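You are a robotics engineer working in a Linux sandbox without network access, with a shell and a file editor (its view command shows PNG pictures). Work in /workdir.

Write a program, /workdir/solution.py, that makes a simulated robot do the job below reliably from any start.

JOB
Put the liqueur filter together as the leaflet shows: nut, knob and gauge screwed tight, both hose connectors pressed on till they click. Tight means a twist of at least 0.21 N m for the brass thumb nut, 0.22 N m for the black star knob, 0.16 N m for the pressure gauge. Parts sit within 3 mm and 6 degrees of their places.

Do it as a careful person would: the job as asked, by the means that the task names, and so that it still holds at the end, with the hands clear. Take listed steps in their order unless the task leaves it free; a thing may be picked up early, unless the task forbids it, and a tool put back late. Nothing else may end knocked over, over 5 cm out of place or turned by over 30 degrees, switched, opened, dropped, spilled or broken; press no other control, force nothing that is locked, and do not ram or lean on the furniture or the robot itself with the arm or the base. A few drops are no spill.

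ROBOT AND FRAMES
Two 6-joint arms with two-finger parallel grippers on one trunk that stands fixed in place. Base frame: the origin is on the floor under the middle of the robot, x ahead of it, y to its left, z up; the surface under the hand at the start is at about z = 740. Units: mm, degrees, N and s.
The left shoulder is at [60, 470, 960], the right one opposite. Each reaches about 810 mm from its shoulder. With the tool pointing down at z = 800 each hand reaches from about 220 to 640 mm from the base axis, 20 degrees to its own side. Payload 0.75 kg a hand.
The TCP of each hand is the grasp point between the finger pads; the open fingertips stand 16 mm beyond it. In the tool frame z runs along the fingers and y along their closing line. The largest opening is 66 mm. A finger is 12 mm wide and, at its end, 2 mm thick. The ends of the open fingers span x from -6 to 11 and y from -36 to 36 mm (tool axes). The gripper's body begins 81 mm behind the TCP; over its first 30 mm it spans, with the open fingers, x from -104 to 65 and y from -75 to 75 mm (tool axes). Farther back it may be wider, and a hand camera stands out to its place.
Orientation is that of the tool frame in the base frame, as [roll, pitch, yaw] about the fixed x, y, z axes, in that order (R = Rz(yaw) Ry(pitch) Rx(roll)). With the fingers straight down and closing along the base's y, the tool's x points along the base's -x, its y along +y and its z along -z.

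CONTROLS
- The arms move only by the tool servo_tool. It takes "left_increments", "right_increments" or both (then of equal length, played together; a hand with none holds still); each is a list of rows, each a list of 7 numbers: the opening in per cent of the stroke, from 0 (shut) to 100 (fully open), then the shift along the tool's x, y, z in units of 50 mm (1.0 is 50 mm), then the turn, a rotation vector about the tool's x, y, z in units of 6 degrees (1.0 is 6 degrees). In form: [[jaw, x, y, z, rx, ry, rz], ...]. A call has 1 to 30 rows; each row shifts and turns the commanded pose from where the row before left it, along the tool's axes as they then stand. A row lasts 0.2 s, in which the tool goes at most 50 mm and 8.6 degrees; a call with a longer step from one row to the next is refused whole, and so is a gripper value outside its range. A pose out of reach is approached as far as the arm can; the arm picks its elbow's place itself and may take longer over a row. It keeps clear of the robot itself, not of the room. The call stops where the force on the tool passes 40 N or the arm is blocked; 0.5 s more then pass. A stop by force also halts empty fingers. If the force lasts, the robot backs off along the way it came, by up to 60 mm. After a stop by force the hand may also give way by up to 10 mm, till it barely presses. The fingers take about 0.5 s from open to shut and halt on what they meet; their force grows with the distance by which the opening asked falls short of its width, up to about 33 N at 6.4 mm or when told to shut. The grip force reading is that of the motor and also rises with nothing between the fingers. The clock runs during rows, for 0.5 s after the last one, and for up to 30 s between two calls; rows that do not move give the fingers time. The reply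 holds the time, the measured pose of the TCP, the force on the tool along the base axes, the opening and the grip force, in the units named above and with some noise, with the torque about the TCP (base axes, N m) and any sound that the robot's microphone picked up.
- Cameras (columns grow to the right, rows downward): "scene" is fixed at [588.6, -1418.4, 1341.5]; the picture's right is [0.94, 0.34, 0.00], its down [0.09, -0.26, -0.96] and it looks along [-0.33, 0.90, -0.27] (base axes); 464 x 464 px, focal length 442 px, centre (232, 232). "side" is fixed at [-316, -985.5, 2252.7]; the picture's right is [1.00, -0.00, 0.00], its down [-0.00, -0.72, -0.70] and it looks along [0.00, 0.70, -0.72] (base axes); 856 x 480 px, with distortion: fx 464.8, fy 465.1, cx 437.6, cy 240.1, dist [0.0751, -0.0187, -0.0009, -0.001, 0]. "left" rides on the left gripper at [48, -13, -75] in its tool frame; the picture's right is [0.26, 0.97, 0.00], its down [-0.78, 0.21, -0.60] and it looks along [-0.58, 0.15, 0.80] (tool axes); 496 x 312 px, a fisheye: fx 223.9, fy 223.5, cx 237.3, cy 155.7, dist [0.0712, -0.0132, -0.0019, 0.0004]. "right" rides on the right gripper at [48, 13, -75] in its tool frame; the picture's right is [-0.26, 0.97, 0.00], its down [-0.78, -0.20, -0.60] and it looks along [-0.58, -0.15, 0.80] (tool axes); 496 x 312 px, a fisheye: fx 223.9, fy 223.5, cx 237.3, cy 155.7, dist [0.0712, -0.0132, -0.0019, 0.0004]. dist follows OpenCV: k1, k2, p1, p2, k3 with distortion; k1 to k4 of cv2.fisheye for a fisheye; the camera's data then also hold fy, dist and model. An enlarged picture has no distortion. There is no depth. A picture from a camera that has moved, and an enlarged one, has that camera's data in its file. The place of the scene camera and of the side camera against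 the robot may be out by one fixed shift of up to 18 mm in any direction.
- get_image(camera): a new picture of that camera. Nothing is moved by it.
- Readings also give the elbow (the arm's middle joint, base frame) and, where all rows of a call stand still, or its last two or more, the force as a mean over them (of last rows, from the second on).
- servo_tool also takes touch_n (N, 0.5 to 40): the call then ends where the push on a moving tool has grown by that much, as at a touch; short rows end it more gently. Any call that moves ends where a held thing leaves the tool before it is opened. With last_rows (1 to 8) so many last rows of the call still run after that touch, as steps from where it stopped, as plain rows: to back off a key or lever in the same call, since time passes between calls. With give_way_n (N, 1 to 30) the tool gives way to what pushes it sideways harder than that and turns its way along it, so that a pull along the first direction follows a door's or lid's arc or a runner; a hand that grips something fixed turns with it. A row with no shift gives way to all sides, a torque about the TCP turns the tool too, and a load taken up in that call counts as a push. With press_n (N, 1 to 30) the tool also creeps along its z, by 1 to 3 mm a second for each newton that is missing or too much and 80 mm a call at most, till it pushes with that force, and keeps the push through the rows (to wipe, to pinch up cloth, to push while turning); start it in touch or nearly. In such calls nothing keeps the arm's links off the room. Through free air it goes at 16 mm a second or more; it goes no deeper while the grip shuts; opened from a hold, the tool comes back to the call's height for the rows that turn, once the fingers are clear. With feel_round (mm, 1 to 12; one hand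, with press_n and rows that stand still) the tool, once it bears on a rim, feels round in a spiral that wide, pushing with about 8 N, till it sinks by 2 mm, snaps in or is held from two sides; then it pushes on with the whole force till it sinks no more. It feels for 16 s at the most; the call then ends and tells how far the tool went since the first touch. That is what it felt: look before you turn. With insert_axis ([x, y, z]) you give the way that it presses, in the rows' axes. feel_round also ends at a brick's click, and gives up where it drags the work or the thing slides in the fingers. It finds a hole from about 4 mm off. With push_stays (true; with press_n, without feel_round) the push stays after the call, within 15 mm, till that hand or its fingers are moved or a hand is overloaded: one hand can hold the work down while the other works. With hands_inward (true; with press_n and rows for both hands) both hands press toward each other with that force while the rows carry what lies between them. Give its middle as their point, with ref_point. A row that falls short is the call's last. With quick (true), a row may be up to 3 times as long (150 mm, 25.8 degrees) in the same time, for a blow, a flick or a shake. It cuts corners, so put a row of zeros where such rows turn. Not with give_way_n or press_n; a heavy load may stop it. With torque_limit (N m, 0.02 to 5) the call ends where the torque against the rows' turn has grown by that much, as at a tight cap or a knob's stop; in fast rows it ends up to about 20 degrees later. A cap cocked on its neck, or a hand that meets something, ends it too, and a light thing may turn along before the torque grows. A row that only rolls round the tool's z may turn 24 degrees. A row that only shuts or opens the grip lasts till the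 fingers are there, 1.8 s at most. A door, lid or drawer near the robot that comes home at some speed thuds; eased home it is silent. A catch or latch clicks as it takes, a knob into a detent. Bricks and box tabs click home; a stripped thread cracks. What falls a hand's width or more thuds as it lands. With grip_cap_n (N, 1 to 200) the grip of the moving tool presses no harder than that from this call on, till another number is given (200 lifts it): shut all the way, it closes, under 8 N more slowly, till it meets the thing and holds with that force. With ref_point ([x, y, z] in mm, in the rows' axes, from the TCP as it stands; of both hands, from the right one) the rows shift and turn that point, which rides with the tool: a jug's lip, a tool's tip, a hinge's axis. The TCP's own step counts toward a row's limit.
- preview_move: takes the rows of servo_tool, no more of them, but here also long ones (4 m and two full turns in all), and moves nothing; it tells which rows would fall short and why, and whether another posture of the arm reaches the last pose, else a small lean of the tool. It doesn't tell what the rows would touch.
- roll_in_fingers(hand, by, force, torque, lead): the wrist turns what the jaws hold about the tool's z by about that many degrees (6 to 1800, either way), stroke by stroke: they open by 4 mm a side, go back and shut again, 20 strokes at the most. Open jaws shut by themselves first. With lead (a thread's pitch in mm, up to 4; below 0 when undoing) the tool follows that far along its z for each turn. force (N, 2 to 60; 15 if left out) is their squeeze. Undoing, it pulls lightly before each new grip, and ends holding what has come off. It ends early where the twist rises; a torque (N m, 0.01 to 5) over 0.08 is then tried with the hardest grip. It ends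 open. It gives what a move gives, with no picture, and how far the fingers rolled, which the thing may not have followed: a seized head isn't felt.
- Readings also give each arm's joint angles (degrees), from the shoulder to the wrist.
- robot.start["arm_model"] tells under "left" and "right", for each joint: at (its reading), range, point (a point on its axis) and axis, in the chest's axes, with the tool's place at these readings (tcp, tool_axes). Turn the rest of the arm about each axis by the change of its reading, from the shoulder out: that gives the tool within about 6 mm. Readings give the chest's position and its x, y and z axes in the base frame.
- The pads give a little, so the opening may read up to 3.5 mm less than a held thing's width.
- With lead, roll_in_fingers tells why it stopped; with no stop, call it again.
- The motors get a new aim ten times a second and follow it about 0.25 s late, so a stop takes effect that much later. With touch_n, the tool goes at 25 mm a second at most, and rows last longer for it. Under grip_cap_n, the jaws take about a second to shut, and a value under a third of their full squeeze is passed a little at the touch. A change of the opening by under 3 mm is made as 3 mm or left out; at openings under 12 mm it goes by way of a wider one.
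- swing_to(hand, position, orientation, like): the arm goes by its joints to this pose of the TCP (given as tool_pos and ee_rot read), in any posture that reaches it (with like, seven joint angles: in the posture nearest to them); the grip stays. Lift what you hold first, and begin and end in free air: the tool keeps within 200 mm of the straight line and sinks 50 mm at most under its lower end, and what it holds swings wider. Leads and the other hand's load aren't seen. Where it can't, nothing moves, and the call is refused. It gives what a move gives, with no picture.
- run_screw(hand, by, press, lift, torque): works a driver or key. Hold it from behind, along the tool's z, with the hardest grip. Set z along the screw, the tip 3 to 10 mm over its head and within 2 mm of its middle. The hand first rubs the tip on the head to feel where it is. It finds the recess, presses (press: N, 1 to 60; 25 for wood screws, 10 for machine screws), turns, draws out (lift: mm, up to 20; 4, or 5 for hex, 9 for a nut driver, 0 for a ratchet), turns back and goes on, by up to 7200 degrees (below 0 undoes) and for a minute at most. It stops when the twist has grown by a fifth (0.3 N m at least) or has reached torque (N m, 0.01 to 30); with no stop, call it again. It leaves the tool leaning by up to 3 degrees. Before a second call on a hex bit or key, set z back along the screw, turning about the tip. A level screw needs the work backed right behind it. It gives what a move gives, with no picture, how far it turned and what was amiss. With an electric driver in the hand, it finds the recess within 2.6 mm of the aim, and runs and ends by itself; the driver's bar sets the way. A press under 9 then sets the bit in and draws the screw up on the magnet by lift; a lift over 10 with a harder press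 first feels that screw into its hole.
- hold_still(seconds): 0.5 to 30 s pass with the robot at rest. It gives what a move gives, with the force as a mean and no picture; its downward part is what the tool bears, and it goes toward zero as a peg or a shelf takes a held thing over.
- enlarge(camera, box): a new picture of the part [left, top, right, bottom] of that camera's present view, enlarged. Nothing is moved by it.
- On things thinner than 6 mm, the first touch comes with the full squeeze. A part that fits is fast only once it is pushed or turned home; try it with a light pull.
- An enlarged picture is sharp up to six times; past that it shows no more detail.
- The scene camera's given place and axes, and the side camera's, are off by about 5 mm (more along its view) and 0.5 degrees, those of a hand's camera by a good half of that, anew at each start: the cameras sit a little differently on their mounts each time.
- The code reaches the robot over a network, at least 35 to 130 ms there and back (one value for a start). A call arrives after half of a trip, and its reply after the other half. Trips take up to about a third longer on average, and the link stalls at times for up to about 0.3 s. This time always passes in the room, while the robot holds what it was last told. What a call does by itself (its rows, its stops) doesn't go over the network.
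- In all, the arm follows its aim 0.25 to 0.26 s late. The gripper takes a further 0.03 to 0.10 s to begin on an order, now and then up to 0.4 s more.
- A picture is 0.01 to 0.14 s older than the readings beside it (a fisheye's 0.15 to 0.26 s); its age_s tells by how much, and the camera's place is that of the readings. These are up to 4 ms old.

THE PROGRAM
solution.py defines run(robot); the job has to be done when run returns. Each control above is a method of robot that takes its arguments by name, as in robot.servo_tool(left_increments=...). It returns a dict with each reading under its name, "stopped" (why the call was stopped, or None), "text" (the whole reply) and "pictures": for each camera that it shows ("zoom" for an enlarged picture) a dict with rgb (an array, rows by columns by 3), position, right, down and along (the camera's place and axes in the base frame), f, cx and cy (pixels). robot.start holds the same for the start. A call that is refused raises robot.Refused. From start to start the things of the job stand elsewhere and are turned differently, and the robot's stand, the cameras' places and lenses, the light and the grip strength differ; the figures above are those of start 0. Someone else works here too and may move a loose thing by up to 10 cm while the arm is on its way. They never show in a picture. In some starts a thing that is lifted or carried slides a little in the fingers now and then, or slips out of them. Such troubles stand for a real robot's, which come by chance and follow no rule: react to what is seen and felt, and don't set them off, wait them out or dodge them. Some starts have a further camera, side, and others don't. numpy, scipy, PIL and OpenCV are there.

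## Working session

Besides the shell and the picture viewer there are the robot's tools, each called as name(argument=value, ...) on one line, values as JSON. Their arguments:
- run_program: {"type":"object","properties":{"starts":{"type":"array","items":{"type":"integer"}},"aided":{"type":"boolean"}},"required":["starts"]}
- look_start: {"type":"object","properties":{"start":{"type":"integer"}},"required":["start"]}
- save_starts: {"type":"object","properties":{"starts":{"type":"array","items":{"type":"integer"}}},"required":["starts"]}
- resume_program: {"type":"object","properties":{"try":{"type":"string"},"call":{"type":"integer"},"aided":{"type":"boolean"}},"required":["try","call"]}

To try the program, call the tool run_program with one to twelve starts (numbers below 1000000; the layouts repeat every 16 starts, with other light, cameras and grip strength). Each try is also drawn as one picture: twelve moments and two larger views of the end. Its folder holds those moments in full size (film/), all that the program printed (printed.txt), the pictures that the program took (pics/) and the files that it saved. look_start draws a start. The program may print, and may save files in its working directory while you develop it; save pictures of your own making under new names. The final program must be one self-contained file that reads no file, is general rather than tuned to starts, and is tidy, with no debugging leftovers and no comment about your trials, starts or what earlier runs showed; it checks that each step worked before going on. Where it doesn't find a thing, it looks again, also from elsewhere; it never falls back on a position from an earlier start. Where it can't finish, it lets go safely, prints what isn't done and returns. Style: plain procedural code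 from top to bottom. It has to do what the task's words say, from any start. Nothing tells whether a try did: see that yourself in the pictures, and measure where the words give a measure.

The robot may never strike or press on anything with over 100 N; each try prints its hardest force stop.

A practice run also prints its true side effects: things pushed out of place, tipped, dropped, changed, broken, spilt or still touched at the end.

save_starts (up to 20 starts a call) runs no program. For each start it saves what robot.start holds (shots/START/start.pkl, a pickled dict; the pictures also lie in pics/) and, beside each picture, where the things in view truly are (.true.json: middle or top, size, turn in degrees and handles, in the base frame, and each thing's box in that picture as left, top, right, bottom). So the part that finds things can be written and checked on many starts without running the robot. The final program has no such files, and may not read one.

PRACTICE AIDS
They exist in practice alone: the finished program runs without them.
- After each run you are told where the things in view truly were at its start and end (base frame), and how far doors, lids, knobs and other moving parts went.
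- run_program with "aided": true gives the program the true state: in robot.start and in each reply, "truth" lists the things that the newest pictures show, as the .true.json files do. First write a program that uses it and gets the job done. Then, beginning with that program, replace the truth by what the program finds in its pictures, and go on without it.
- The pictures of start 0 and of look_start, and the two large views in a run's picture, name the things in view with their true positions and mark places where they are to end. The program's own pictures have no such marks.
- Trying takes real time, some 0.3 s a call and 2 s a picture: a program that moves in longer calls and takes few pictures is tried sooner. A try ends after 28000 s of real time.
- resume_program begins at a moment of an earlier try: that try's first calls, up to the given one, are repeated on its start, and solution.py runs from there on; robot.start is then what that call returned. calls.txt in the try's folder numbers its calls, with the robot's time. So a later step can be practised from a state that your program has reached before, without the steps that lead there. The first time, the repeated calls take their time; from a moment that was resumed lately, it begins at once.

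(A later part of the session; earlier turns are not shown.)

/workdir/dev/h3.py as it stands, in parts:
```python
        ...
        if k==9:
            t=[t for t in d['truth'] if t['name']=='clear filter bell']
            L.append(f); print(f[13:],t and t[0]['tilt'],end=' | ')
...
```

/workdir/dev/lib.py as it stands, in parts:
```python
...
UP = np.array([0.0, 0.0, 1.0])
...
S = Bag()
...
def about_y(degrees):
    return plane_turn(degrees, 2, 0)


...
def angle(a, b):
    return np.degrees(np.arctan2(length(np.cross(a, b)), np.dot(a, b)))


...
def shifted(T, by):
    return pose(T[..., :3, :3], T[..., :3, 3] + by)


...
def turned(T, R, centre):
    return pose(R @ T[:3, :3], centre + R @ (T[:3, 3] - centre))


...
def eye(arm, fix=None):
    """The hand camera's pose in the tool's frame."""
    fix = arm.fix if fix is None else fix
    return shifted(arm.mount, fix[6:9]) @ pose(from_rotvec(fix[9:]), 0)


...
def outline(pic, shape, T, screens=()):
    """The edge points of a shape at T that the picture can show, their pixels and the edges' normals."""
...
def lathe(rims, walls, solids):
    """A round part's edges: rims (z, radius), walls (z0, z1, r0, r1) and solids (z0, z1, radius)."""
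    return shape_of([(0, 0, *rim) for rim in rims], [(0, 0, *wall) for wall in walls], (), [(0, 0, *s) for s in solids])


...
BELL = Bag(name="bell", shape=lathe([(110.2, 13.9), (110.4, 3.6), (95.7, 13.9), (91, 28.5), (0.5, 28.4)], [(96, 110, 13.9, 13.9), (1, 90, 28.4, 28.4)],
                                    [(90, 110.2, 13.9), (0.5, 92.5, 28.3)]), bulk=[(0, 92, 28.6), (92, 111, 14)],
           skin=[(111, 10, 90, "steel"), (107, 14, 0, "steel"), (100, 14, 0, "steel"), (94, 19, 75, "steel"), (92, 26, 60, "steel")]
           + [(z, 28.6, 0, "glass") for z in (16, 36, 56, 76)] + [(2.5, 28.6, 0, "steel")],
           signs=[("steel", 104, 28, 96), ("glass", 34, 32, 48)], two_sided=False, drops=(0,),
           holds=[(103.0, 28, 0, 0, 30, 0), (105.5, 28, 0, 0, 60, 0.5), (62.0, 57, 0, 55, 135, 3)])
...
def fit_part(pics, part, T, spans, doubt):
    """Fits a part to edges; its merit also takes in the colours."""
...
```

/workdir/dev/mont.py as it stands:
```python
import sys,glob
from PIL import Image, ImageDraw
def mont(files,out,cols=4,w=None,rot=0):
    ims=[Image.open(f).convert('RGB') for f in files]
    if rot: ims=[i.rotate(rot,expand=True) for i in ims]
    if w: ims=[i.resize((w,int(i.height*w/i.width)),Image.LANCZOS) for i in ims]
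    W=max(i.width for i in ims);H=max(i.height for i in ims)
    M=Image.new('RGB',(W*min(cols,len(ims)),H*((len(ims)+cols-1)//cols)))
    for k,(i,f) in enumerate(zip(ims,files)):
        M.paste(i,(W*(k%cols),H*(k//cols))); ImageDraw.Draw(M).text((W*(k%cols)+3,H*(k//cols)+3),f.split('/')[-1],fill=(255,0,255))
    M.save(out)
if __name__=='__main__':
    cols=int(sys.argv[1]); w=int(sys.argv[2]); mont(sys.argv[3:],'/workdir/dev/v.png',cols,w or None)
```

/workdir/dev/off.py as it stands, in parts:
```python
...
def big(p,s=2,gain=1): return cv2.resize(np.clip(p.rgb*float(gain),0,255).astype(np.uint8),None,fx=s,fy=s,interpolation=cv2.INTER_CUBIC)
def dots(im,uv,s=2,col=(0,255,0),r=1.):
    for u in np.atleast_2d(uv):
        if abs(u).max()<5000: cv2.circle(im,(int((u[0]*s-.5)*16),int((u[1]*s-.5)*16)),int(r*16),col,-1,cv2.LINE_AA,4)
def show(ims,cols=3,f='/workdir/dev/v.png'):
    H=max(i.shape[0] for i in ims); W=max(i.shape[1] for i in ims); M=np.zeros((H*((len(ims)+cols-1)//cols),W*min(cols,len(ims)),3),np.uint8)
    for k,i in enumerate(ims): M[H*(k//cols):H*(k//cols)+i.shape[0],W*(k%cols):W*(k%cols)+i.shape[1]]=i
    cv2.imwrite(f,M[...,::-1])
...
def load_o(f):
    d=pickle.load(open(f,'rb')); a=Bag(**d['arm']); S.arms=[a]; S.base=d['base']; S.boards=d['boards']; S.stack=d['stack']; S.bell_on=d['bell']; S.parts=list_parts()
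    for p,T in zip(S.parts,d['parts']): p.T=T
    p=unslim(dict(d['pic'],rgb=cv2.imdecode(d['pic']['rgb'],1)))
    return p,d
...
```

View /workdir/dev/v.png

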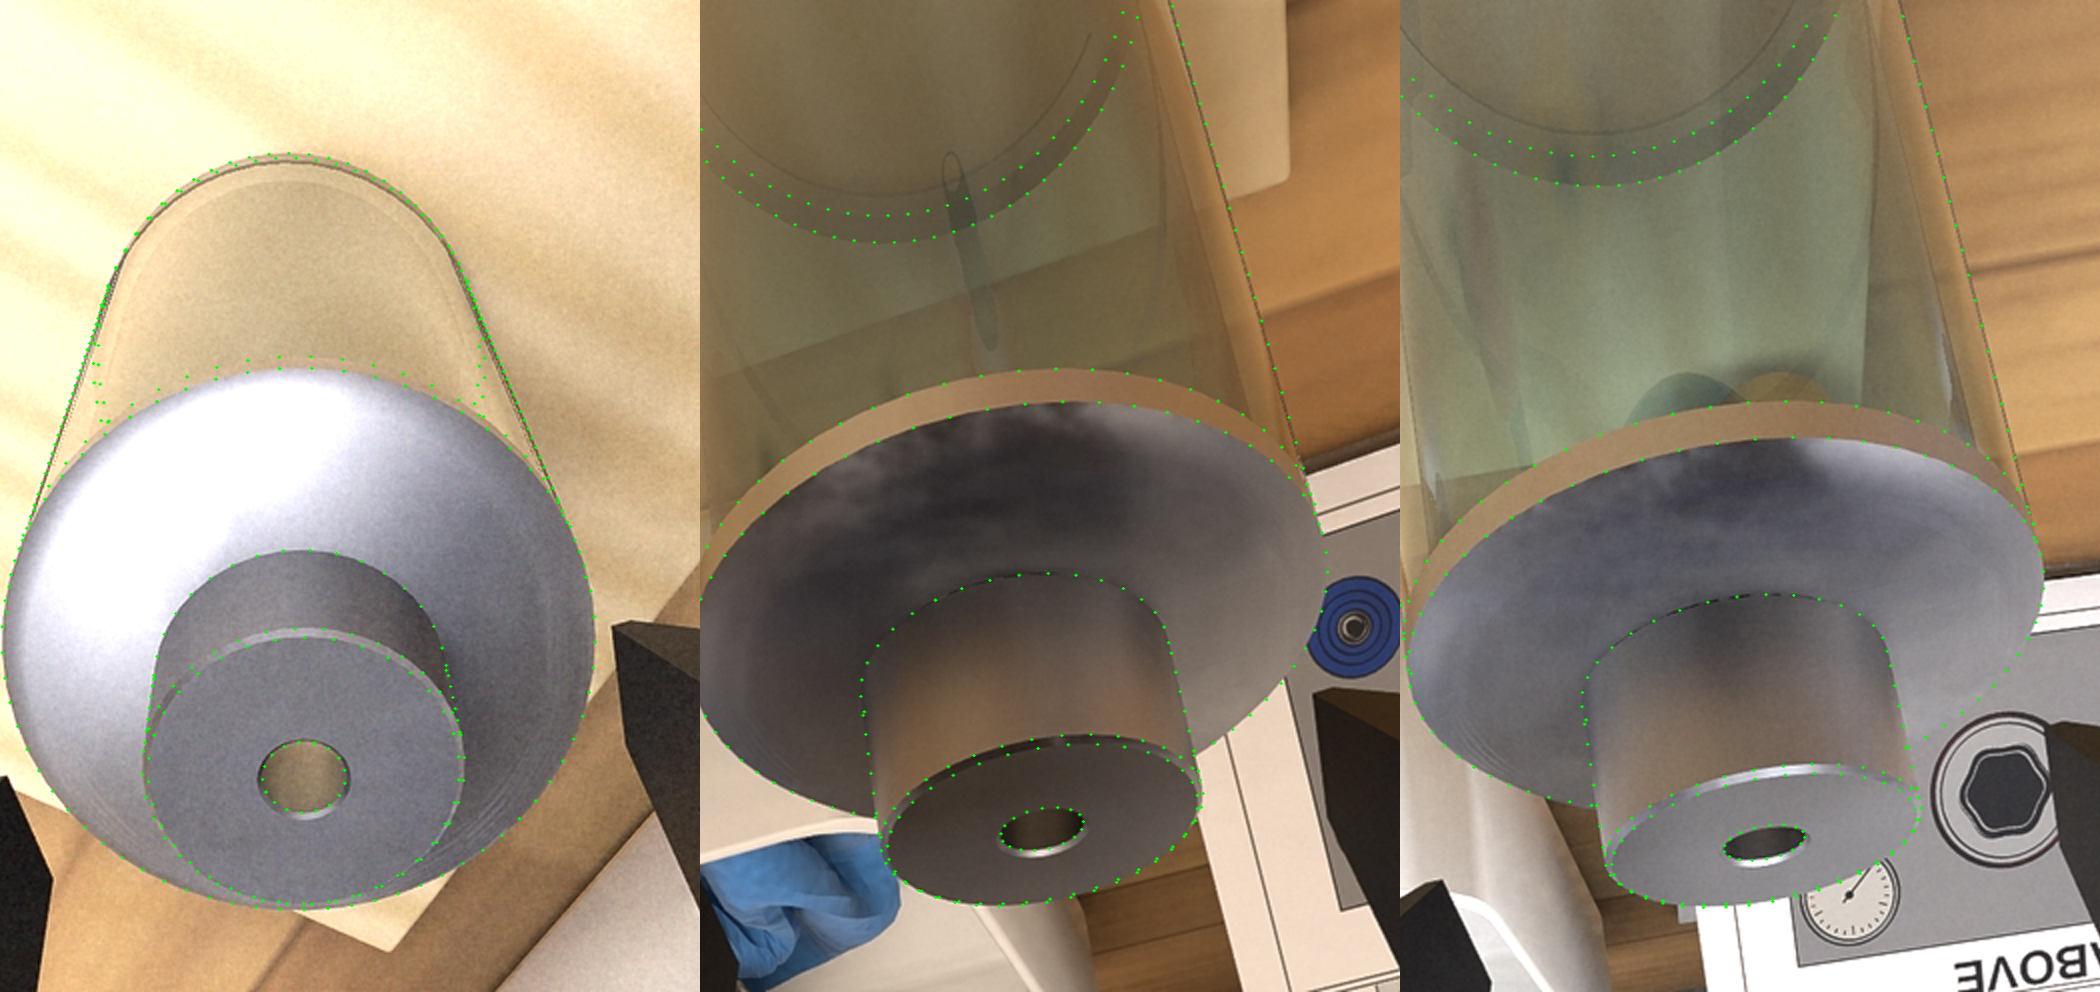

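```bash
cd /workdir/dev && cat > h6.py <<'E'
from off import *
import pickle
new=lathe([(110.5,14),(110.55,3.6),(95.3,14),(92.95,28.55),(90,28.6),(4.5,28.65),(0,28.5)],[(96,110,14,14),(5,89,28.5,28.5)],[(90,110.5,14),(90,92.95,28.55)])
old=BELL.shape
L=pickle.load(open('bell_pics.pkl','rb'))
def in_hand(p,part,G0,starts):
    centre=np.array([2.0,0,12]); best=None
    for tip,x,z in starts:
        G=shifted(turned(G0,about_y(tip),centre),[x,0,z])
        seen=fit_part([p],part,G,(3,2,1.5,1,0.7),(1,5,1,3,1,1.5))
        if best is None or seen.merit>best.merit*1.05: best=seen
    return best
for f in L:
    if 'hand' not in f: continue
    p,d=load_o(f); part=S.parts[9]; t=[t for t in d['truth'] if t['name']==part.name][0]; out=f'{f[13:]} true {t["tilt"]}'
    tl=p.tool; p.T=eye(p.arm)
    for sh in (old,new):
        BELL.shape=sh
        b=in_hand(p,part,d['T'],((0,0,0),(0,3,0),(0,-3,0),(0,0,4),(10,0,0),(-10,0,0),(22,0,0),(-22,0,0),(3,0,0),(-3,0,0)))
        out+=f' | s{b.score:.2f} m{b.merit:.2f} tilt {angle((tl@b.T)[:3,2],UP):.1f} {(tl@b.T)[:2,2].round(3)}'
    print(out)
E
python3 h6.py
```

```text
tart49/o0507_hand.p true 2 | s0.77 m0.46 tilt 1.7 [ 0.03 -0.  ] | s0.77 m0.44 tilt 1.8 [ 0.03 -0.  ]
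tart49/o0512_hand.p true 0 | s0.76 m0.39 tilt 0.3 [-0.01  0.  ] | s0.76 m0.37 tilt 0.2 [-0.  0.]
tart50/o0488_hand.p true 2 | s0.61 m0.21 tilt 2.2 [-0.01  0.04] | s0.51 m0.19 tilt 1.8 [0.01 0.03]
tart50/o0493_hand.p true 2 | s0.60 m0.28 tilt 0.4 [-0.01  0.  ] | s0.65 m0.33 tilt 1.6 [0.02 0.02]
tart51/o0628_hand.p true 1 | s0.56 m0.26 tilt 1.0 [0.01 0.01] | s0.58 m0.28 tilt 1.1 [0.01 0.01]
tart51/o0633_hand.p true 1 | s0.50 m0.21 tilt 1.2 [0.02 0.  ] | s0.55 m0.24 tilt 0.7 [ 0.01 -0.01]
tart52/o0884_hand.p true 91 | s0.64 m0.19 tilt 90.5 [0.45 0.89] | s0.55 m0.21 tilt 91.3 [0.45 0.89]
tart52/o1084_hand.p true 89 | s0.56 m0.21 tilt 87.3 [0.5  0.86] | s0.63 m0.27 tilt 89.1 [0.5  0.86]
tart52/o1089_hand.p true 1 | s0.52 m0.21 tilt 0.4 [-0.01  0.  ] | s0.67 m0.28 tilt 1.1 [ 0.02 -0.01]
tart53/o0528_hand.p true 1 | s0.65 m0.37 tilt 0.9 [0.02 0.  ] | s0.67 m0.36 tilt 0.9 [0.01 0.01]
tart53/o0533_hand.p true 0 | s0.56 m0.26 tilt 0.6 [0.01 0.01] | s0.62 m0.26 tilt 0.6 [0.01 0.01]
tart54/o0564_hand.p true 90 | s0.30 m0.16 tilt 90.0 [-0.92 -0.4 ] | s0.30 m0.16 tilt 88.6 [-0.92 -0.39]
tart54/o0569_hand.p true 1 | s0.35 m0.19 tilt 0.9 [-0.01 -0.01] | s0.28 m0.17 tilt 0.8 [ 0.01 -0.01]
tart56/o0577_hand.p true 1 | s0.67 m0.39 tilt 1.0 [0.02 0.01] | s0.64 m0.36 tilt 1.2 [0.02 0.01]
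tart56/o0582_hand.p true 0 | s0.63 m0.27 tilt 0.4 [-0.    0.01] | s0.63 m0.25 tilt 0.4 [-0.    0.01]
tart57/o0479_hand.p true 2 | s0.61 m0.27 tilt 0.8 [-0.    0.01] | s0.50 m0.25 tilt 1.5 [0.02 0.02]
tart57/o0484_hand.p true 2 | s0.56 m0.24 tilt 0.6 [0.   0.01] | s0.53 m0.26 tilt 1.7 [0.02 0.02]
tart58/o0521_hand.p true 2 | s0.56 m0.22 tilt 1.6 [-0.01  0.03] | s0.60 m0.26 tilt 1.8 [0.02 0.03]
tart58/o0526_hand.p true 2 | s0.52 m0.23 tilt 0.1 [ 0. -0.] | s0.72 m0.34 tilt 1.4 [0.02 0.01]
tart59/o0672_hand.p true 90 | s0.64 m0.29 tilt 89.5 [0.46 0.89] | s0.68 m0.42 tilt 90.1 [0.45 0.89]
tart59/o0689_hand.p true 90 | s0.48 m0.18 tilt 92.1 [ 0.48 -0.88] | s0.37 m0.18 tilt 90.9 [ 0.49 -0.87]
tart59/o0694_hand.p true 3 | s0.42 m0.17 tilt 2.7 [-0.04 -0.02] | s0.40 m0.20 tilt 4.8 [-0.08 -0.03]
tart61/o0528_hand.p true 1 | s0.53 m0.31 tilt 1.6 [0.03 0.01] | s0.56 m0.32 tilt 1.2 [0.02 0.01]
tart61/o0533_hand.p true 1 | s0.68 m0.39 tilt 0.7 [ 0.   -0.01] | s0.63 m0.36 tilt 0.6 [ 0.   -0.01]
tart62/o0515_hand.p true 91 | s0.61 m0.28 tilt 90.0 [0.51 0.86] | s0.58 m0.35 tilt 90.5 [0.51 0.86]
tart62/o0637_hand.p true 90 | s0.58 m0.20 tilt 88.5 [ 0.5  -0.87] | s0.67 m0.26 tilt 89.9 [ 0.49 -0.87]
tart62/o0642_hand.p true 1 | s0.59 m0.25 tilt 0.5 [-0.01 -0.01] | s0.62 m0.29 tilt 1.1 [0.02 0.01]
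```

```bash
cd /workdir/dev && cat > h7.py <<'E'
from off import *
import pickle,time
new=lathe([(110.5,14),(110.55,3.6),(95.3,14),(92.95,28.55),(90,28.6),(4.5,28.65),(0,28.5)],[(96,110,14,14),(5,89,28.5,28.5)],[(90,110.5,14),(90,92.95,28.55)])
BELL.shape=new
L=pickle.load(open('bell_pics.pkl','rb'))
def in_hand(p,part,G0):
    centre=np.array([2.0,0,12]); best=None
    for tip,x,z in ((0,0,0),(0,3,0),(0,-3,0),(0,0,4),(10,0,0),(-10,0,0),(22,0,0),(-22,0,0)):
        G=shifted(turned(G0,about_y(tip),centre),[x,0,z])
        seen=fit_part([p],part,G,(3,2,1.5,1,0.7),(1,5,1,3,1,1.5))
        if best is None or seen.merit>best.merit*1.05: best=seen
    first=best
    for tip,x,z in np.random.default_rng(0).normal(0,(2,1.3,1.3),(16,3)):
        seen=fit_part([p],part,shifted(turned(best.T,about_y(tip),centre),[x,0,z]),(1.5,1,.7,.7),(1,5,1,3,1,1.5))
        if seen.score>best.score+.02: best=seen
    return first,best
ims=[]
for f in L:
    if 'hand' not in f: continue
    p,d=load_o(f); part=S.parts[9]; t=[t for t in d['truth'] if t['name']==part.name][0]; out=f'{f[13:]} true {t["tilt"]}'
    tl=p.tool; p.T=eye(p.arm)
    for b in in_hand(p,part,d['T']):
        out+=f' | s{b.score:.2f} m{b.merit:.2f} tilt {angle((tl@b.T)[:3,2],UP):.1f} {(tl@b.T)[:2,2].round(3)}'
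    print(out)
    if any(k in f for k in ('54/o0569','59/o0694','57/o0484')): im=big(p,1.4,1.2); dots(im,outline(p,new,b.T)[1],1.4); ims.append(im)
show(ims)
E
python3 h7.py
```

```text
tart49/o0507_hand.p true 2 | s0.77 m0.44 tilt 1.8 [ 0.03 -0.  ] | s0.77 m0.44 tilt 1.8 [ 0.03 -0.  ]
tart49/o0512_hand.p true 0 | s0.76 m0.37 tilt 0.2 [-0.  0.] | s0.76 m0.37 tilt 0.2 [-0.  0.]
tart50/o0488_hand.p true 2 | s0.51 m0.19 tilt 1.8 [0.01 0.03] | s0.53 m0.20 tilt 1.8 [0.01 0.03]
tart50/o0493_hand.p true 2 | s0.65 m0.33 tilt 1.6 [0.02 0.02] | s0.65 m0.33 tilt 1.6 [0.02 0.02]
tart51/o0628_hand.p true 1 | s0.58 m0.28 tilt 1.1 [0.01 0.01] | s0.58 m0.28 tilt 1.1 [0.01 0.01]
tart51/o0633_hand.p true 1 | s0.55 m0.24 tilt 0.7 [ 0.01 -0.01] | s0.55 m0.24 tilt 0.7 [ 0.01 -0.01]
tart52/o0884_hand.p true 91 | s0.49 m0.19 tilt 90.7 [0.46 0.89] | s0.56 m0.21 tilt 91.3 [0.45 0.89]
tart52/o1084_hand.p true 89 | s0.63 m0.27 tilt 89.1 [0.5  0.86] | s0.63 m0.27 tilt 89.1 [0.5  0.86]
tart52/o1089_hand.p true 1 | s0.67 m0.28 tilt 1.1 [ 0.02 -0.01] | s0.67 m0.28 tilt 1.1 [ 0.02 -0.01]
tart53/o0528_hand.p true 1 | s0.67 m0.36 tilt 0.9 [0.01 0.01] | s0.67 m0.36 tilt 0.9 [0.01 0.01]
tart53/o0533_hand.p true 0 | s0.62 m0.26 tilt 0.6 [0.01 0.01] | s0.62 m0.26 tilt 0.6 [0.01 0.01]
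tart54/o0564_hand.p true 90 | s0.30 m0.16 tilt 88.6 [-0.92 -0.39] | s0.57 m0.33 tilt 89.5 [-0.91 -0.41]
tart54/o0569_hand.p true 1 | s0.28 m0.17 tilt 0.8 [ 0.01 -0.01] | s0.60 m0.36 tilt 0.4 [ 0.   -0.01]
tart56/o0577_hand.p true 1 | s0.64 m0.36 tilt 1.2 [0.02 0.01] | s0.64 m0.36 tilt 1.2 [0.02 0.01]
tart56/o0582_hand.p true 0 | s0.63 m0.25 tilt 0.4 [-0.    0.01] | s0.63 m0.25 tilt 0.4 [-0.    0.01]
tart57/o0479_hand.p true 2 | s0.50 m0.25 tilt 1.5 [0.02 0.02] | s0.56 m0.28 tilt 1.9 [0.02 0.03]
tart57/o0484_hand.p true 2 | s0.53 m0.26 tilt 1.7 [0.02 0.02] | s0.53 m0.26 tilt 1.7 [0.02 0.02]
tart58/o0521_hand.p true 2 | s0.60 m0.26 tilt 1.8 [0.02 0.03] | s0.60 m0.26 tilt 1.8 [0.02 0.03]
tart58/o0526_hand.p true 2 | s0.72 m0.34 tilt 1.4 [0.02 0.01] | s0.72 m0.34 tilt 1.4 [0.02 0.01]
tart59/o0672_hand.p true 90 | s0.68 m0.42 tilt 90.1 [0.45 0.89] | s0.68 m0.42 tilt 90.1 [0.45 0.89]
tart59/o0689_hand.p true 90 | s0.37 m0.18 tilt 90.9 [ 0.49 -0.87] | s0.40 m0.19 tilt 90.9 [ 0.49 -0.87]
tart59/o0694_hand.p true 3 | s0.40 m0.19 tilt 1.6 [-0.03 -0.01] | s0.65 m0.33 tilt 3.4 [-0.06 -0.01]
tart61/o0528_hand.p true 1 | s0.56 m0.32 tilt 1.2 [0.02 0.01] | s0.56 m0.32 tilt 1.2 [0.02 0.01]
tart61/o0533_hand.p true 1 | s0.63 m0.36 tilt 0.6 [ 0.   -0.01] | s0.63 m0.36 tilt 0.6 [ 0.   -0.01]
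tart62/o0515_hand.p true 91 | s0.58 m0.35 tilt 90.5 [0.51 0.86] | s0.58 m0.35 tilt 90.5 [0.51 0.86]
tart62/o0637_hand.p true 90 | s0.67 m0.26 tilt 89.9 [ 0.49 -0.87] | s0.67 m0.26 tilt 89.9 [ 0.49 -0.87]
tart62/o0642_hand.p true 1 | s0.62 m0.29 tilt 1.1 [0.02 0.01] | s0.62 m0.29 tilt 1.1 [0.02 0.01]
```

View /workdir/dev/v.png

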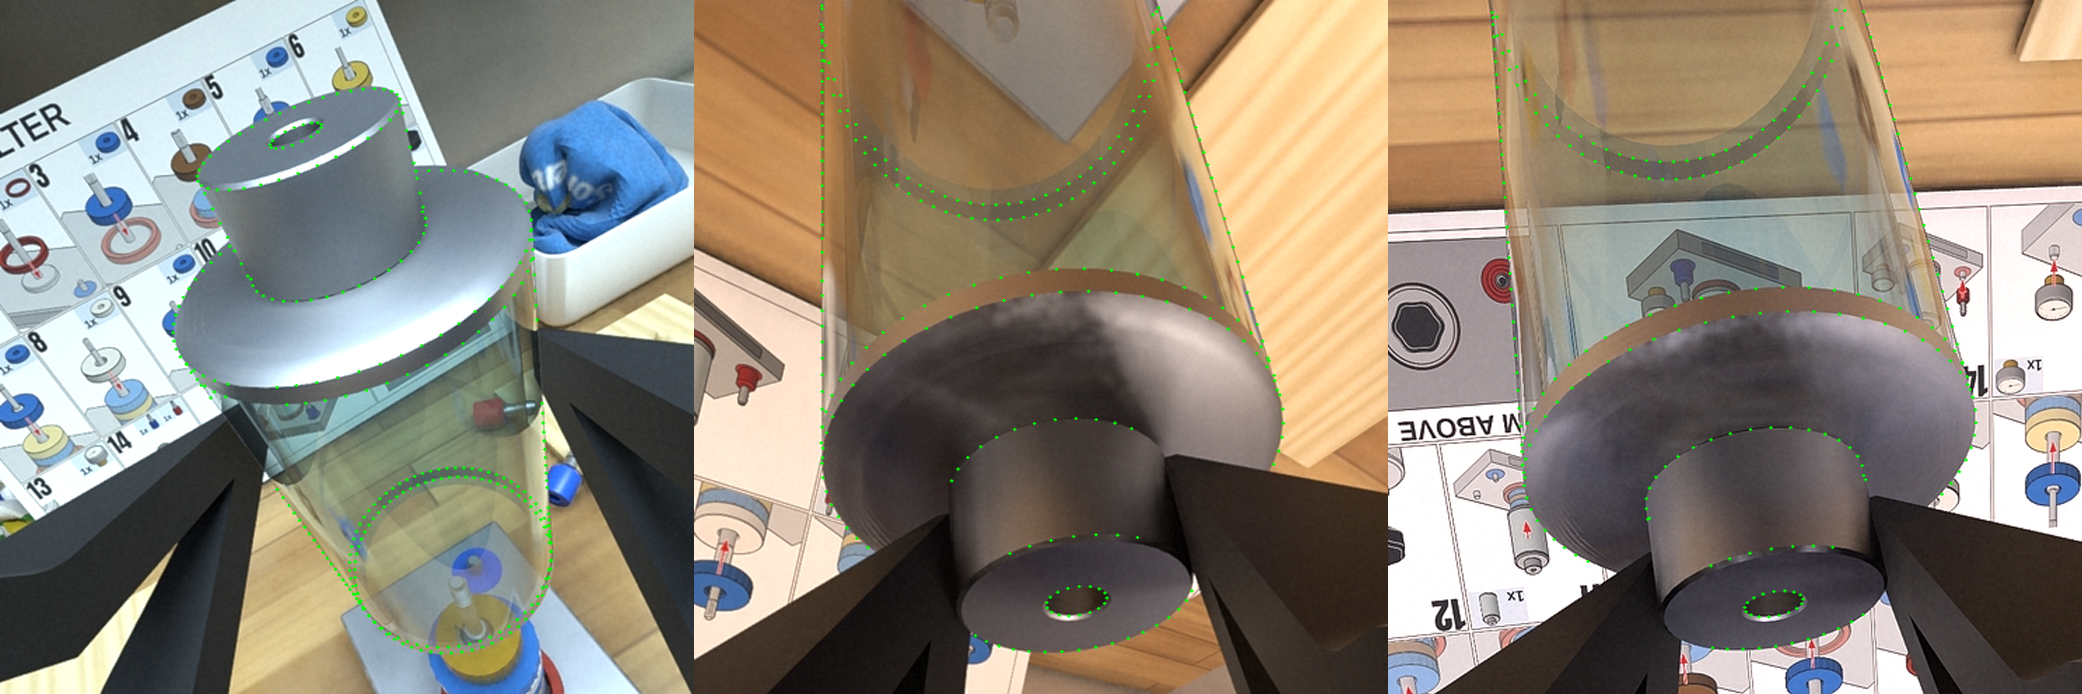

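```bash
cd /workdir && sed -n '/^DONE 8/,/^DONE 9/p' runs/029_start52/log.txt | grep -E "^(PLAN|LOOK|TROUBLE|FOUND|HAND|SLIP)" | sed 's/clear filter bell//' | cut -c1-140 | head -64
```

```text
PLAN  right lean 50.0 z105.5 open 48 cost 6.0 stop None
LOOK  m0.07 s0.17 GONE
FOUND  [544. -81. 771.] [ 0.48  0.87 -0.06]
PLAN  right lean 105.0 z62.0 open 66.0 cost 17.7 stop (array([298., -44., 769.]), array([0.5, 0.9, 0. ]))
LOOK  m0.15 s0.41 GONE
FOUND  [542. -82. 771.] [ 0.47  0.88 -0.07]
PLAN  right lean 105.0 z62.0 open 66.0 cost 17.7 stop (array([298., -44., 769.]), array([0.5, 0.9, 0. ]))
LOOK  m0.21 s0.46 GONE
FOUND  [544. -81. 771.] [ 0.48  0.88 -0.06]
PLAN  right lean 105.0 z62.0 open 66.0 cost 17.6 stop (array([298., -44., 769.]), array([0.5, 0.9, 0. ]))
LOOK  m0.16 s0.36 GONE
FOUND  [543. -82. 771.] [ 0.45  0.89 -0.08]
PLAN  right lean -105.0 z62.0 open 66.0 cost 18.2 stop (array([298.,  52., 769.]), array([ 0.5, -0.9,  0. ]))
LOOK  m0.29 s0.66 moved[ -8.5 -17.8  -5.3] err[-10.  -13.6  -1.9] tilt 91.9/90 true on base [ 33.9 101.4  28. ]
PLAN  right lean 55.0 z105.5 open 48 cost 7.1 stop None
LOOK  m0.16 s0.70 GONE
FOUND  [544. -83. 769.] [0.42 0.91 0.  ]
PLAN  right lean 105.0 z62.0 open 66.0 cost 17.4 stop (array([298., -44., 769.]), array([0.5, 0.9, 0. ]))
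LOOK  m0.20 s0.61 moved[-0.3  0.1 -3. ] err[-1.4  3.6 -2.2] tilt 91.7/90 true on base [ 33.9 101.4  28. ]
LOOK  m0.19 s0.57 moved[ -8.5 -16.7   0.6] err[ -9.9 -13.2  -1.6] tilt 91.2/90 true on base [ 33.9 101.4  28. ]
TROUBLE it could not be picked up take<deliver<fit_in
PLAN  right lean 60.0 z105.5 open 48 cost 7.6 stop None
LOOK  m0.21 s0.70 moved[11.  21.6  0.1] err[ 1.1  8.4 -1.4] tilt 90.2/90 true on base [ 33.9 101.4  28. ]
PLAN  right lean 105.0 z62.0 open 66.0 cost 17.4 stop (array([298., -44., 769.]), array([0.5, 0.9, 0. ]))
LOOK  m0.22 s0.59 moved[-0.6 -1.  -2. ] err[ 0.6  7.4 -3.5] tilt 92.9/90 true on base [ 33.9 101.4  28. ]
LOOK  m0.17 s0.49 GONE
FOUND  [538. -97. 770.] [-0.47 -0.88  0.03]
PLAN  right lean 50.0 z105.5 open 48 cost 6.4 stop None
LOOK  m0.18 s0.61 moved[ 7.7 19.4 -4.1] err[ 1.   8.3 -1.6] tilt 90.3/90 true on base [ 33.9 101.4  28. ]
PLAN  right lean 105.0 z62.0 open 66.0 cost 17.4 stop (array([298., -44., 769.]), array([0.5, 0.9, 0. ]))
LOOK  m0.23 s0.64 moved[-0.3 -1.  -1.6] err[ 0.7  7.3 -3.2] tilt 93.0/90 true on base [ 33.9 101.4  28. ]
LOOK  m0.16 s0.54 GONE
FOUND  [544. -82. 769.] [0.43 0.9  0.01]
PLAN  right lean 105.0 z62.0 open 66.0 cost 17.4 stop (array([298., -44., 769.]), array([0.5, 0.9, 0. ]))
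LOOK  m0.22 s0.58 moved[-0.6 -0.3 -3.3] err[-1.8  3.5 -2.3] tilt 91.2/90 true on base [ 33.9 101.4  28. ]
LOOK  m0.19 s0.52 moved[ 0.5  0.4 -0.1] err[-1.3  3.9 -2.4] tilt 91.6/90 true on base [ 33.9 101.4  28. ]
HAND True m0.19 s0.66 G[ 7.7 -0.2 10.8] ax[-0.97 -0.    0.23] err[-0.2  3.7 -2.5] tilt 90.5/91 true on base [35.6 97.7 69. ]
PLAN  left lean 45.0 z105.5 open 48 cost 5.4 stop None
LOOK  m0.23 s0.66 moved[ -9.2 -13.   -2. ] err[-10.2 -12.   -1.4] tilt 92.9/90 true on base [ -15.9 -128.7   28. ]
PLAN  right lean 60.0 z105.5 open 48 cost 9.8 stop None
LOOK  m0.20 s0.80 moved[10.3 17.3  1.2] err[ 0.1  5.3 -0.2] tilt 90.2/90 true on base [ -15.9 -128.7   28. ]
PLAN  left lean 45.0 z105.5 open 48 cost 5.4 stop None
LOOK  m0.27 s0.73 moved[-10.4 -17.1  -0.2] err[-10.3 -11.8  -0.4] tilt 89.6/90 true on base [ -15.9 -128.7   28. ]
PLAN  right lean 60.0 z105.5 open 48 cost 9.0 stop None
LOOK  m0.24 s0.82 moved[ 7.8 12.9 -0.1] err[-2.5  1.1 -0.5] tilt 90.3/90 true on base [ -15.9 -128.7   28. ]
PLAN  left lean 45.0 z105.5 open 48 cost 5.5 stop None
LOOK  m0.30 s0.79 moved[ -8.  -12.9   0.1] err[-10.5 -11.9  -0.4] tilt 89.8/90 true on base [ -15.9 -128.7   28. ]
PLAN  right lean 60.0 z105.5 open 48 cost 9.1 stop None
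LOOK  m0.26 s0.83 moved[ 8.1 13.   0.1] err[-2.4  1.1 -0.3] tilt 90.3/90 true on base [ -15.9 -128.7   28. ]
PLAN  left lean 45.0 z105.5 open 48 cost 5.5 stop None
LOOK  m0.30 s0.80 moved[ -8.  -12.9   0.1] err[-10.4 -11.8  -0.2] tilt 89.6/90 true on base [ -15.9 -128.7   28. ]
TROUBLE it could not be picked up take<deliver<fit_in
PLAN  right lean 60.0 z105.5 open 48 cost 9.0 stop None
LOOK  m0.31 s0.84 moved[ 8.3 13.  -0.1] err[-2.1  1.2 -0.4] tilt 90.3/90 true on base [ -15.9 -128.7   28. ]
PLAN  left lean 45.0 z105.5 open 48 cost 5.5 stop None
LOOK  m0.28 s0.74 moved[ -8.  -12.9  -0.2] err[-10.1 -11.7  -0.6] tilt 90.1/90 true on base [ -15.9 -128.7   28. ]
PLAN  right lean 60.0 z105.5 open 48 cost 9.1 stop None
LOOK  m0.25 s0.83 moved[ 7.8 12.8  0.2] err[-2.4  1.1 -0.4] tilt 90.3/90 true on base [ -15.9 -128.7   28. ]
PLAN  left lean 45.0 z105.5 open 48 cost 5.5 stop None
LOOK  m0.32 s0.82 moved[ -7.9 -12.5   0.1] err[-10.2 -11.4  -0.3] tilt 90.0/90 true on base [ -15.9 -128.7   28. ]
PLAN  right lean 60.0 z105.5 open 48 cost 9.1 stop None
LOOK  m0.27 s0.84 moved[ 7.7 12.6  0.2] err[-2.5  1.2 -0. ] tilt 90.3/90 true on base [ -15.9 -128.7   28. ]
PLAN  left lean 45.0 z105.5 open 48 cost 5.5 stop None
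LOOK  m0.25 s0.74 moved[ -7.7 -13.4  -2. ] err[-10.3 -12.2  -2. ] tilt 93.2/90 true on base [ -15.9 -128.7   28. ]
```

```bash
cd /workdir && cat > dev/h8.py <<'E'
import re,sys,numpy as np
np.set_printoptions(suppress=True,precision=0,linewidth=200)
for s in sys.argv[1:]:
    arm=None; E={'l':[],'r':[]}; B={'l':[],'r':[]}
    for l in open(f'runs/{s}/log.txt'):
        m=re.match(r'  \d+ \d+s ([lr]) ',l)
        if m: arm=m[1]
        m=re.match(r'LOOK .* s(0\.\d+) .*err\[([^\]]*)\]',l)
        if m and float(m[1])>.6: E[arm].append([float(v) for v in m[2].split()])
        m=re.match(r'BASE \(array\(\[([^\]]*)\]\).*\(\[([^\]]*)\]',l)
        if m: B[arm].append(np.array(eval(m[1]))[:2]-np.array(eval(m[2]))[:2])
    print(s,*[f"{a}: base {np.median(B[a],0) if B[a] else ''} look {np.median(E[a],0) if E[a] else ''} +-{np.ptp(E[a],axis=0)/2 if E[a] else ''} |" for a in 'lr'])
E
python3 dev/h8.py $(cd runs; ls -d 029*); cat dev/src/s4_base.py
```

```text
029_start49 l: base [-1.  3.] look [-3.  2.  0.] +-[1. 1. 0.] | r: base [-1.  2.] look [-1.  2. -0.] +-[3. 1. 1.] |
029_start50 l: base [1. 0.] look [-0.  0. -0.] +-[2. 2. 1.] | r: base [ 0. -0.] look [-1. -1. -1.] +-[1. 1. 1.] |
029_start51 l: base [5. 6.] look [ 2.  6. -1.] +-[2. 2. 1.] | r: base [5. 5.] look [ 8.  6. -0.] +-[1. 2. 1.] |
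029_start52 l: base [-2.  3.] look [-3.  2. -1.] +-[5. 9. 1.] | r: base [-1.  2.] look [ 0.  3. -1.] +-[ 7. 11.  2.] |
029_start53 l: base [2. 5.] look [-3.  6. -1.] +-[1. 2. 1.] | r: base [2. 5.] look [4. 6. 0.] +-[2. 3. 2.] |
029_start54 l: base [-2. -3.] look [ 2. -4.  1.] +-[1. 1. 2.] | r: base [-1. -3.] look [-3. -4.  1.] +-[8. 5. 1.] |
029_start56 l: base [-9.  3.] look [-8.  4. -2.] +-[1. 1. 1.] | r: base [-9.  2.] look [-7.  2. -1.] +-[3. 1. 2.] |
029_start57 l: base [3. 2.] look [ 2.  1. -2.] +-[1. 1. 1.] | r: base [3. 0.] look [ 2.  0. -1.] +-[1. 0. 1.] |
029_start58 l: base [-2. -0.] look [-1. -1. -1.] +-[2. 1. 2.] | r: base [-2. -1.] look [-4. -0. -1.] +-[1. 1. 1.] |
029_start59 l: base [1. 2.] look [-0.  3. -1.] +-[2. 7. 4.] | r: base [1. 2.] look [ 2.  1. -1.] +-[1. 1. 1.] |
029_start61 l: base [-5. -2.] look [-2. -2. -1.] +-[2. 2. 1.] | r: base [-5. -3.] look [-7. -4. -0.] +-[1. 1. 1.] |
029_start62 l: base [ 5. -3.] look [ 6. -3. -1.] +-[1. 1. 1.] | r: base [ 4. -4.] look [ 3. -4. -1.] +-[ 5. 10.  1.] |
# ---------------------------------------------------------------- the base, and calibration on it

def base_shape(with_rod, stack=0.0, bell=False):
    """The base's edges; a stack of discs that high, or the bell, hides its middle."""
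    corners = [(-88.45, -56.2), (88.45, -56.2), (88.45, 56.2), (-88.45, 56.2)]
    pins = [(*NIPPLE["red"], 5.5), (*NIPPLE["blue"], 4.05), (*STUD, 4.6)]
    rims = [(*NIPPLE["red"], PLATE + 0.6, 14.85), (*NIPPLE["blue"], PLATE + 0.6, 14.85)]
    rims += [(x, y, PLATE + 11.9, r - 0.4) for x, y, r in pins]
    walls = [(x, y, PLATE + 2, PLATE + 11, r, r) for x, y, r in pins]
    solids = [(x, y, PLATE, PLATE + 12, r) for x, y, r in pins] + [(0, 0, PLATE, SHOULDER - 1.3, 4.9), (0, 0, PLATE, ROD_TOP - 1.6, 2.7)]
    if stack:
        solids += [(0, 0, PLATE, BOSS + stack, 23.5), (0, 0, PLATE, PLATE + 9, 31.5)]
    else:
        rims.append((0, 0, BOSS - 1.7, 21.5))
    if bell:
        solids += [(0, 0, PLATE, 130, 31), (0, 0, PLATE, 168, 21)]
    elif with_rod:
        rims += [(0, 0, ROD_TOP - 1.6, 2.5), (0, 0, SHOULDER - 1.3, 4.85)]
        walls += [(0, 0, BOSS + 3, SHOULDER - 2, 4.8, 4.8), (0, 0, SHOULDER + 3, ROD_TOP - 2, 2.8, 2.8)]
    lines = [((*corners[k - 1], PLATE - 0.5), (*corners[k], PLATE - 0.5)) for k in range(4)]
    return shape_of(rims, walls, lines, solids, ((*corners[0], 0), (*corners[2], PLATE - 0.5)))


def base_pose(x, y, yaw):
    return pose(about_z(yaw), [x, y, TABLE])


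def blobs(mask, least):
    count, labels, stats, middles = cv2.connectedComponentsWithStats(mask.astype(np.uint8))
    return [(middles[k] + 0.5, stats[k, 4], labels == k) for k in range(1, count) if stats[k, 4] >= least]


def spot_base(pic):
    """Finds the base by its red and blue patch."""
    r, g, b = np.log(cv2.GaussianBlur(pic.rgb.astype(np.float32), (0, 0), 1.0) / pic.arm.tint + 4).transpose(2, 0, 1)
    spots = []
    for mask in ((r - g > 0.3 + 1.2 * np.maximum(g - b, 0)) & (r > 4), (b - g > 0.3) & (b - r > 0.5) & (b > 4)):
        mask = cv2.morphologyEx((mask & ~pic.covered).astype(np.uint8), cv2.MORPH_CLOSE, np.ones((5, 5), np.uint8))
        spots.append([on_level(pic, middle, TABLE + PLATE) for middle, _, _ in blobs(mask, 20)])
    best, shape = None, base_shape(False, S.stack, S.bell_on)
    for red in spots[0]:
        for blue in spots[1]:
            if 115 < np.linalg.norm(blue - red) < 155:
                R = about_z(bearing(blue - red))
                T = pose(R, (red + blue) / 2 - R @ [0, NIPPLE["red"][1], PLATE])
                uv = pixels(pic, carry(T, [[x, y, PLATE] for x in (-60, -42, 42) for y in (0, 20, 40)]))
                colours = look_up(pic.rgb, uv[None])[0] / pic.arm.tint + 4
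                if np.median(colours.max(1) / colours.min(1)) < 1.3:
                    seen = fit([pic], shape, T, (9, 7, 5, 3, 2, 1), (4, 4, 6, 15, 15, 15))
                    if seen.score > 0.5 and seen.count > 90 and (best is None or seen.score > best.score):
                        best, best.grey = seen, colours
    return best


def renew(pic):
    pic.tool = forward(pic.arm, pic.q + pic.arm.fix[:6])
    pic.T = pic.tool @ eye(pic.arm)


def sighting(pic, seen):
    """Keeps a fitted base as the camera saw it, with weights that allow for play in the arm."""
    R = np.kron(np.eye(2), pic.T[:3, :3])
    spread = R.T @ np.linalg.inv(seen.info + 1e-4 * np.eye(6)) @ R + np.diag([0.15] * 3 + [0.5] * 3) ** 2
    return Bag(pic=pic, T=inverse(pic.T) @ seen.T, weights=np.linalg.cholesky(np.linalg.inv(spread)).T)


def solve_calibration(sightings):
    """The joint offsets, camera mounts and base pose that explain all sightings best."""
    usual = np.r_[np.zeros(6), S.arms[0].seat, np.zeros(9), S.arms[1].seat, np.zeros(6)]
    doubt = np.array([v for arm in S.arms for v in [1.5, 1.0, 1.5, 3.0, 2.5, 3.0] + [arm.seat_doubt] * 3 + [0.3] * 3] + [1e4] * 3)
    x = np.r_[S.arms[0].fix, S.arms[1].fix, S.base[:2, 3], bearing(S.base[:, 0])]

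    def misfit(view, x):
        fix = x[:12] if view.pic.arm is S.arms[0] else x[12:24]
        camera = forward(view.pic.arm, view.pic.q + fix[:6]) @ eye(view.pic.arm, fix)
        return view.weights @ twist_between(view.T, inverse(camera) @ base_pose(*x[24:27]))

    for _ in range(5):
        info, pull = np.diag(1 / doubt ** 2), (usual - x) / doubt ** 2
        for view in sightings:
            miss, J = misfit(view, x), np.zeros((6, 27))
            for k in [*(range(12) if view.pic.arm is S.arms[0] else range(12, 24)), 24, 25, 26]:
                J[:, k] = (misfit(view, x + 0.01 * np.eye(27)[k]) - miss) / 0.01
            weight = 1 / (1 + miss @ miss / 25)
            info, pull = info + weight * J.T @ J, pull - weight * J.T @ miss
        x = x + np.linalg.solve(info, pull)
    S.arms[0].fix, S.arms[1].fix, S.base = x[:12], x[12:24], base_pose(*x[24:27])
    for view in sightings:
        view.miss = length(misfit(view, x))
        renew(view.pic)


def clear_view(arm, poses, points, view=None):
    """The share of the points that the hand camera would see past what covers its view, the open fingers at least."""
    return in_sight(view or arm.open_view, project(arm.lens, carry(inverse(poses @ eye(arm)), points))).mean(-1)


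def viewpoints(arm, marks, far, share=1.0):
    """Reachable poses in free air, about that far from the marks, from which the hand camera sees them."""
    middle, draw, count = marks.mean(0), np.random.default_rng(0).uniform, 6000
    R = pointing(bearing(middle - arm.shoulder) + draw(-70, 70, count), draw(-12, 45, count)) @ about_z(draw(-130, 130, count))
    poses = pose(R, middle - (R @ draw([[-0.35], [-0.15], [0.7]], [[0.15], [0.15], [1.3]], (count, 3, 1)))[..., 0] * far)
    joints = joints_for(arm, poses)
    poses = poses[(slack(joints) > 8) & (abs(joints[:, 3]) < 70) & (clear_view(arm, poses, marks) >= share)][:400]
    return poses[clearance(arm, surroundings(), poses, STROKE, STROKE) > 28] if len(poses) else poses


def look_down_on(marks, far, arms, shun=()):
    """Brings one of the hand cameras steeply over the marks, well away from the shunned points of view."""
    best = None
    for arm in arms:
        poses = viewpoints(arm, marks, far)
        if len(poses):
            cameras, joints = (poses @ eye(arm))[:, :3, 3], joints_for(arm, poses)
            cost = 12 * (1 - unit(cameras - marks.mean(0))[:, 2]) + strain(joints) + abs(joints - arm.q).max(1) / 120
            for point in shun:
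                cost += 5 * np.maximum(0, 1 - length(cameras - point) / (0.7 * far))
            if best is None or cost.min() < best[0]:
                best = cost.min(), arm, poses[cost.argmin()]
    if best is None:
        return None
    take_turn(best[1])
    travel(best[1], best[2])
    if best[1].jaw < STROKE:
        set_jaw(best[1], STROKE)
    return best[1]


def find_base(around_here):
    """Looks for the base at one place after another."""
    for x, y in around_here:
        marks = np.array([[x + dx, y + dy, TABLE + PLATE] for dx in (-105, 0, 105) for dy in (-105, 0, 105)])
        for arm in sorted(S.arms, key=lambda arm: -y * arm.side):
            seen = look_down_on(marks, 270, [arm]) and spot_base(photo(arm))
            if seen:
                return move_base(seen.T)
    raise Trouble("the base was not found")


def calibration_views(arm, count):
    """Widely differing poses from which the hand camera sees the whole base."""
    marks = carry(S.base, [[x, y, PLATE] for x in (-85, 0, 85) for y in (-52, -28, 52)] + [[0, 0, ROD_TOP]])
    poses = viewpoints(arm, marks, 185, 0.85)
    poses = poses[clear_view(arm, poses, marks[1::6]) == 1] if len(poses) else poses
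    if len(poses) < count:
        raise Trouble("the base can't be seen from within reach")
    joints = joints_for(arm, poses) * [1.5, 1, 0.7, 1, 1, 0.4]
    chosen = [int(np.argmin(length(joints - joints.mean(0))))]
    while len(chosen) < count:
        chosen.append(int(length(joints[:, None] - joints[chosen]).min(1).argmax()))
    return [poses[k] for k in sorted(chosen, key=lambda k: joints[k, 5])]


def seat_camera(arm, pics):
    """Finds how the camera sits on the hand from the outline of the open fingertips."""
    lines = [((x0, side * y0, 16), (x1, side * y1, z1)) for side in (1, -1)
             for x0, y0, x1, y1, z1 in ((-1.6, 33, 8.0, 33, 16), (-1.6, 33, -4.3, 33, 2), (8.0, 35.7, 10.9, 41.6, 2))]
    for pic in pics:
        pic.T, pic.covered = arm.mount, np.zeros_like(pic.covered)
        pic.soft = np.repeat(2 * np.clip(cv2.GaussianBlur(pic.rgb.max(2).astype(np.float32), (0, 0), 0.8), 45, 125)[..., None], 3, 2)
    fits = [fit(pics, shape_of(lines=lines), upright([x, y, 0]), (5, 4, 3, 2, 1.5, 1, 0.7), (0.01, 0.01, 0.01, 6, 6, 6), anchor=np.eye(4))
            for x in (-5, 0, 5) for y in (-3, 3)]
    best = max(fits, key=lambda seen: seen.score)
    if best.score > 0.5:
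        arm.seat, arm.seat_doubt = -best.T[:3, 3], 0.5


def calibrate():
    """Learns where the hands and their cameras truly are by looking at the base from many sides."""
    sightings, greys = [], []
    for arm in S.arms:
        take_turn(arm)
        tips = []
        for k, T in enumerate(calibration_views(arm, 8)):
            travel(arm, T, rest=3)
            seen = spot_base(photo(arm))
            if k % 3 == 0:
                tips.append(closeup(arm, carry(tool(arm), [[2, y, z] for y in (-44, 44) for z in (0, 16)])))
            if seen is None:
                continue
            greys += [(arm, colour) for colour in seen.grey if 60 < colour.max() < 235]
            close = closeup(arm, carry(seen.T, [[x, y, PLATE] for x in (-90, 90) for y in (-58, 58)] + [[0, 0, ROD_TOP]]))
            seen = fit([close], base_shape(False), seen.T, (3, 2, 1, 1), (3, 3, 3, 8, 8, 8))
            if seen.score > 0.4:
                sightings.append(sighting(close, seen))
        if sum(view.pic.arm is arm for view in sightings) < 4:
            raise Trouble("the base could not be seen well enough")
        seat_camera(arm, tips)
        grey = np.median([colour / colour.mean() for who, colour in greys if who is arm] + [np.ones(3)], axis=0)
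        arm.tint = (grey / STEEL).astype(np.float32)
    for spans in ((3, 2, 1.5, 1), (1.5, 1, 0.7)):
        solve_calibration(sightings)
        sightings = [sighting(view.pic, fit([view.pic], base_shape(True), S.base, spans, (0.7, 0.7, 0.7, 3, 3, 3)))
                     for view in sightings]
    solve_calibration(sightings)
    return sightings


def lookouts(arm):
    """Poses from which a hand camera overlooks its half of the table."""
    return [pose(pointing(0, 6), [x, y * arm.side, 975]) for x, y in ((300, 120), (470, 130), (390, 250), (475, 370), (300, 370))]
```

```bash
cd /workdir && python3 dev/mont.py 4 400 runs/029_start52/o0{729,772,783,787,896,900,904,908}_look.jpg
```

```text
(no output)
```

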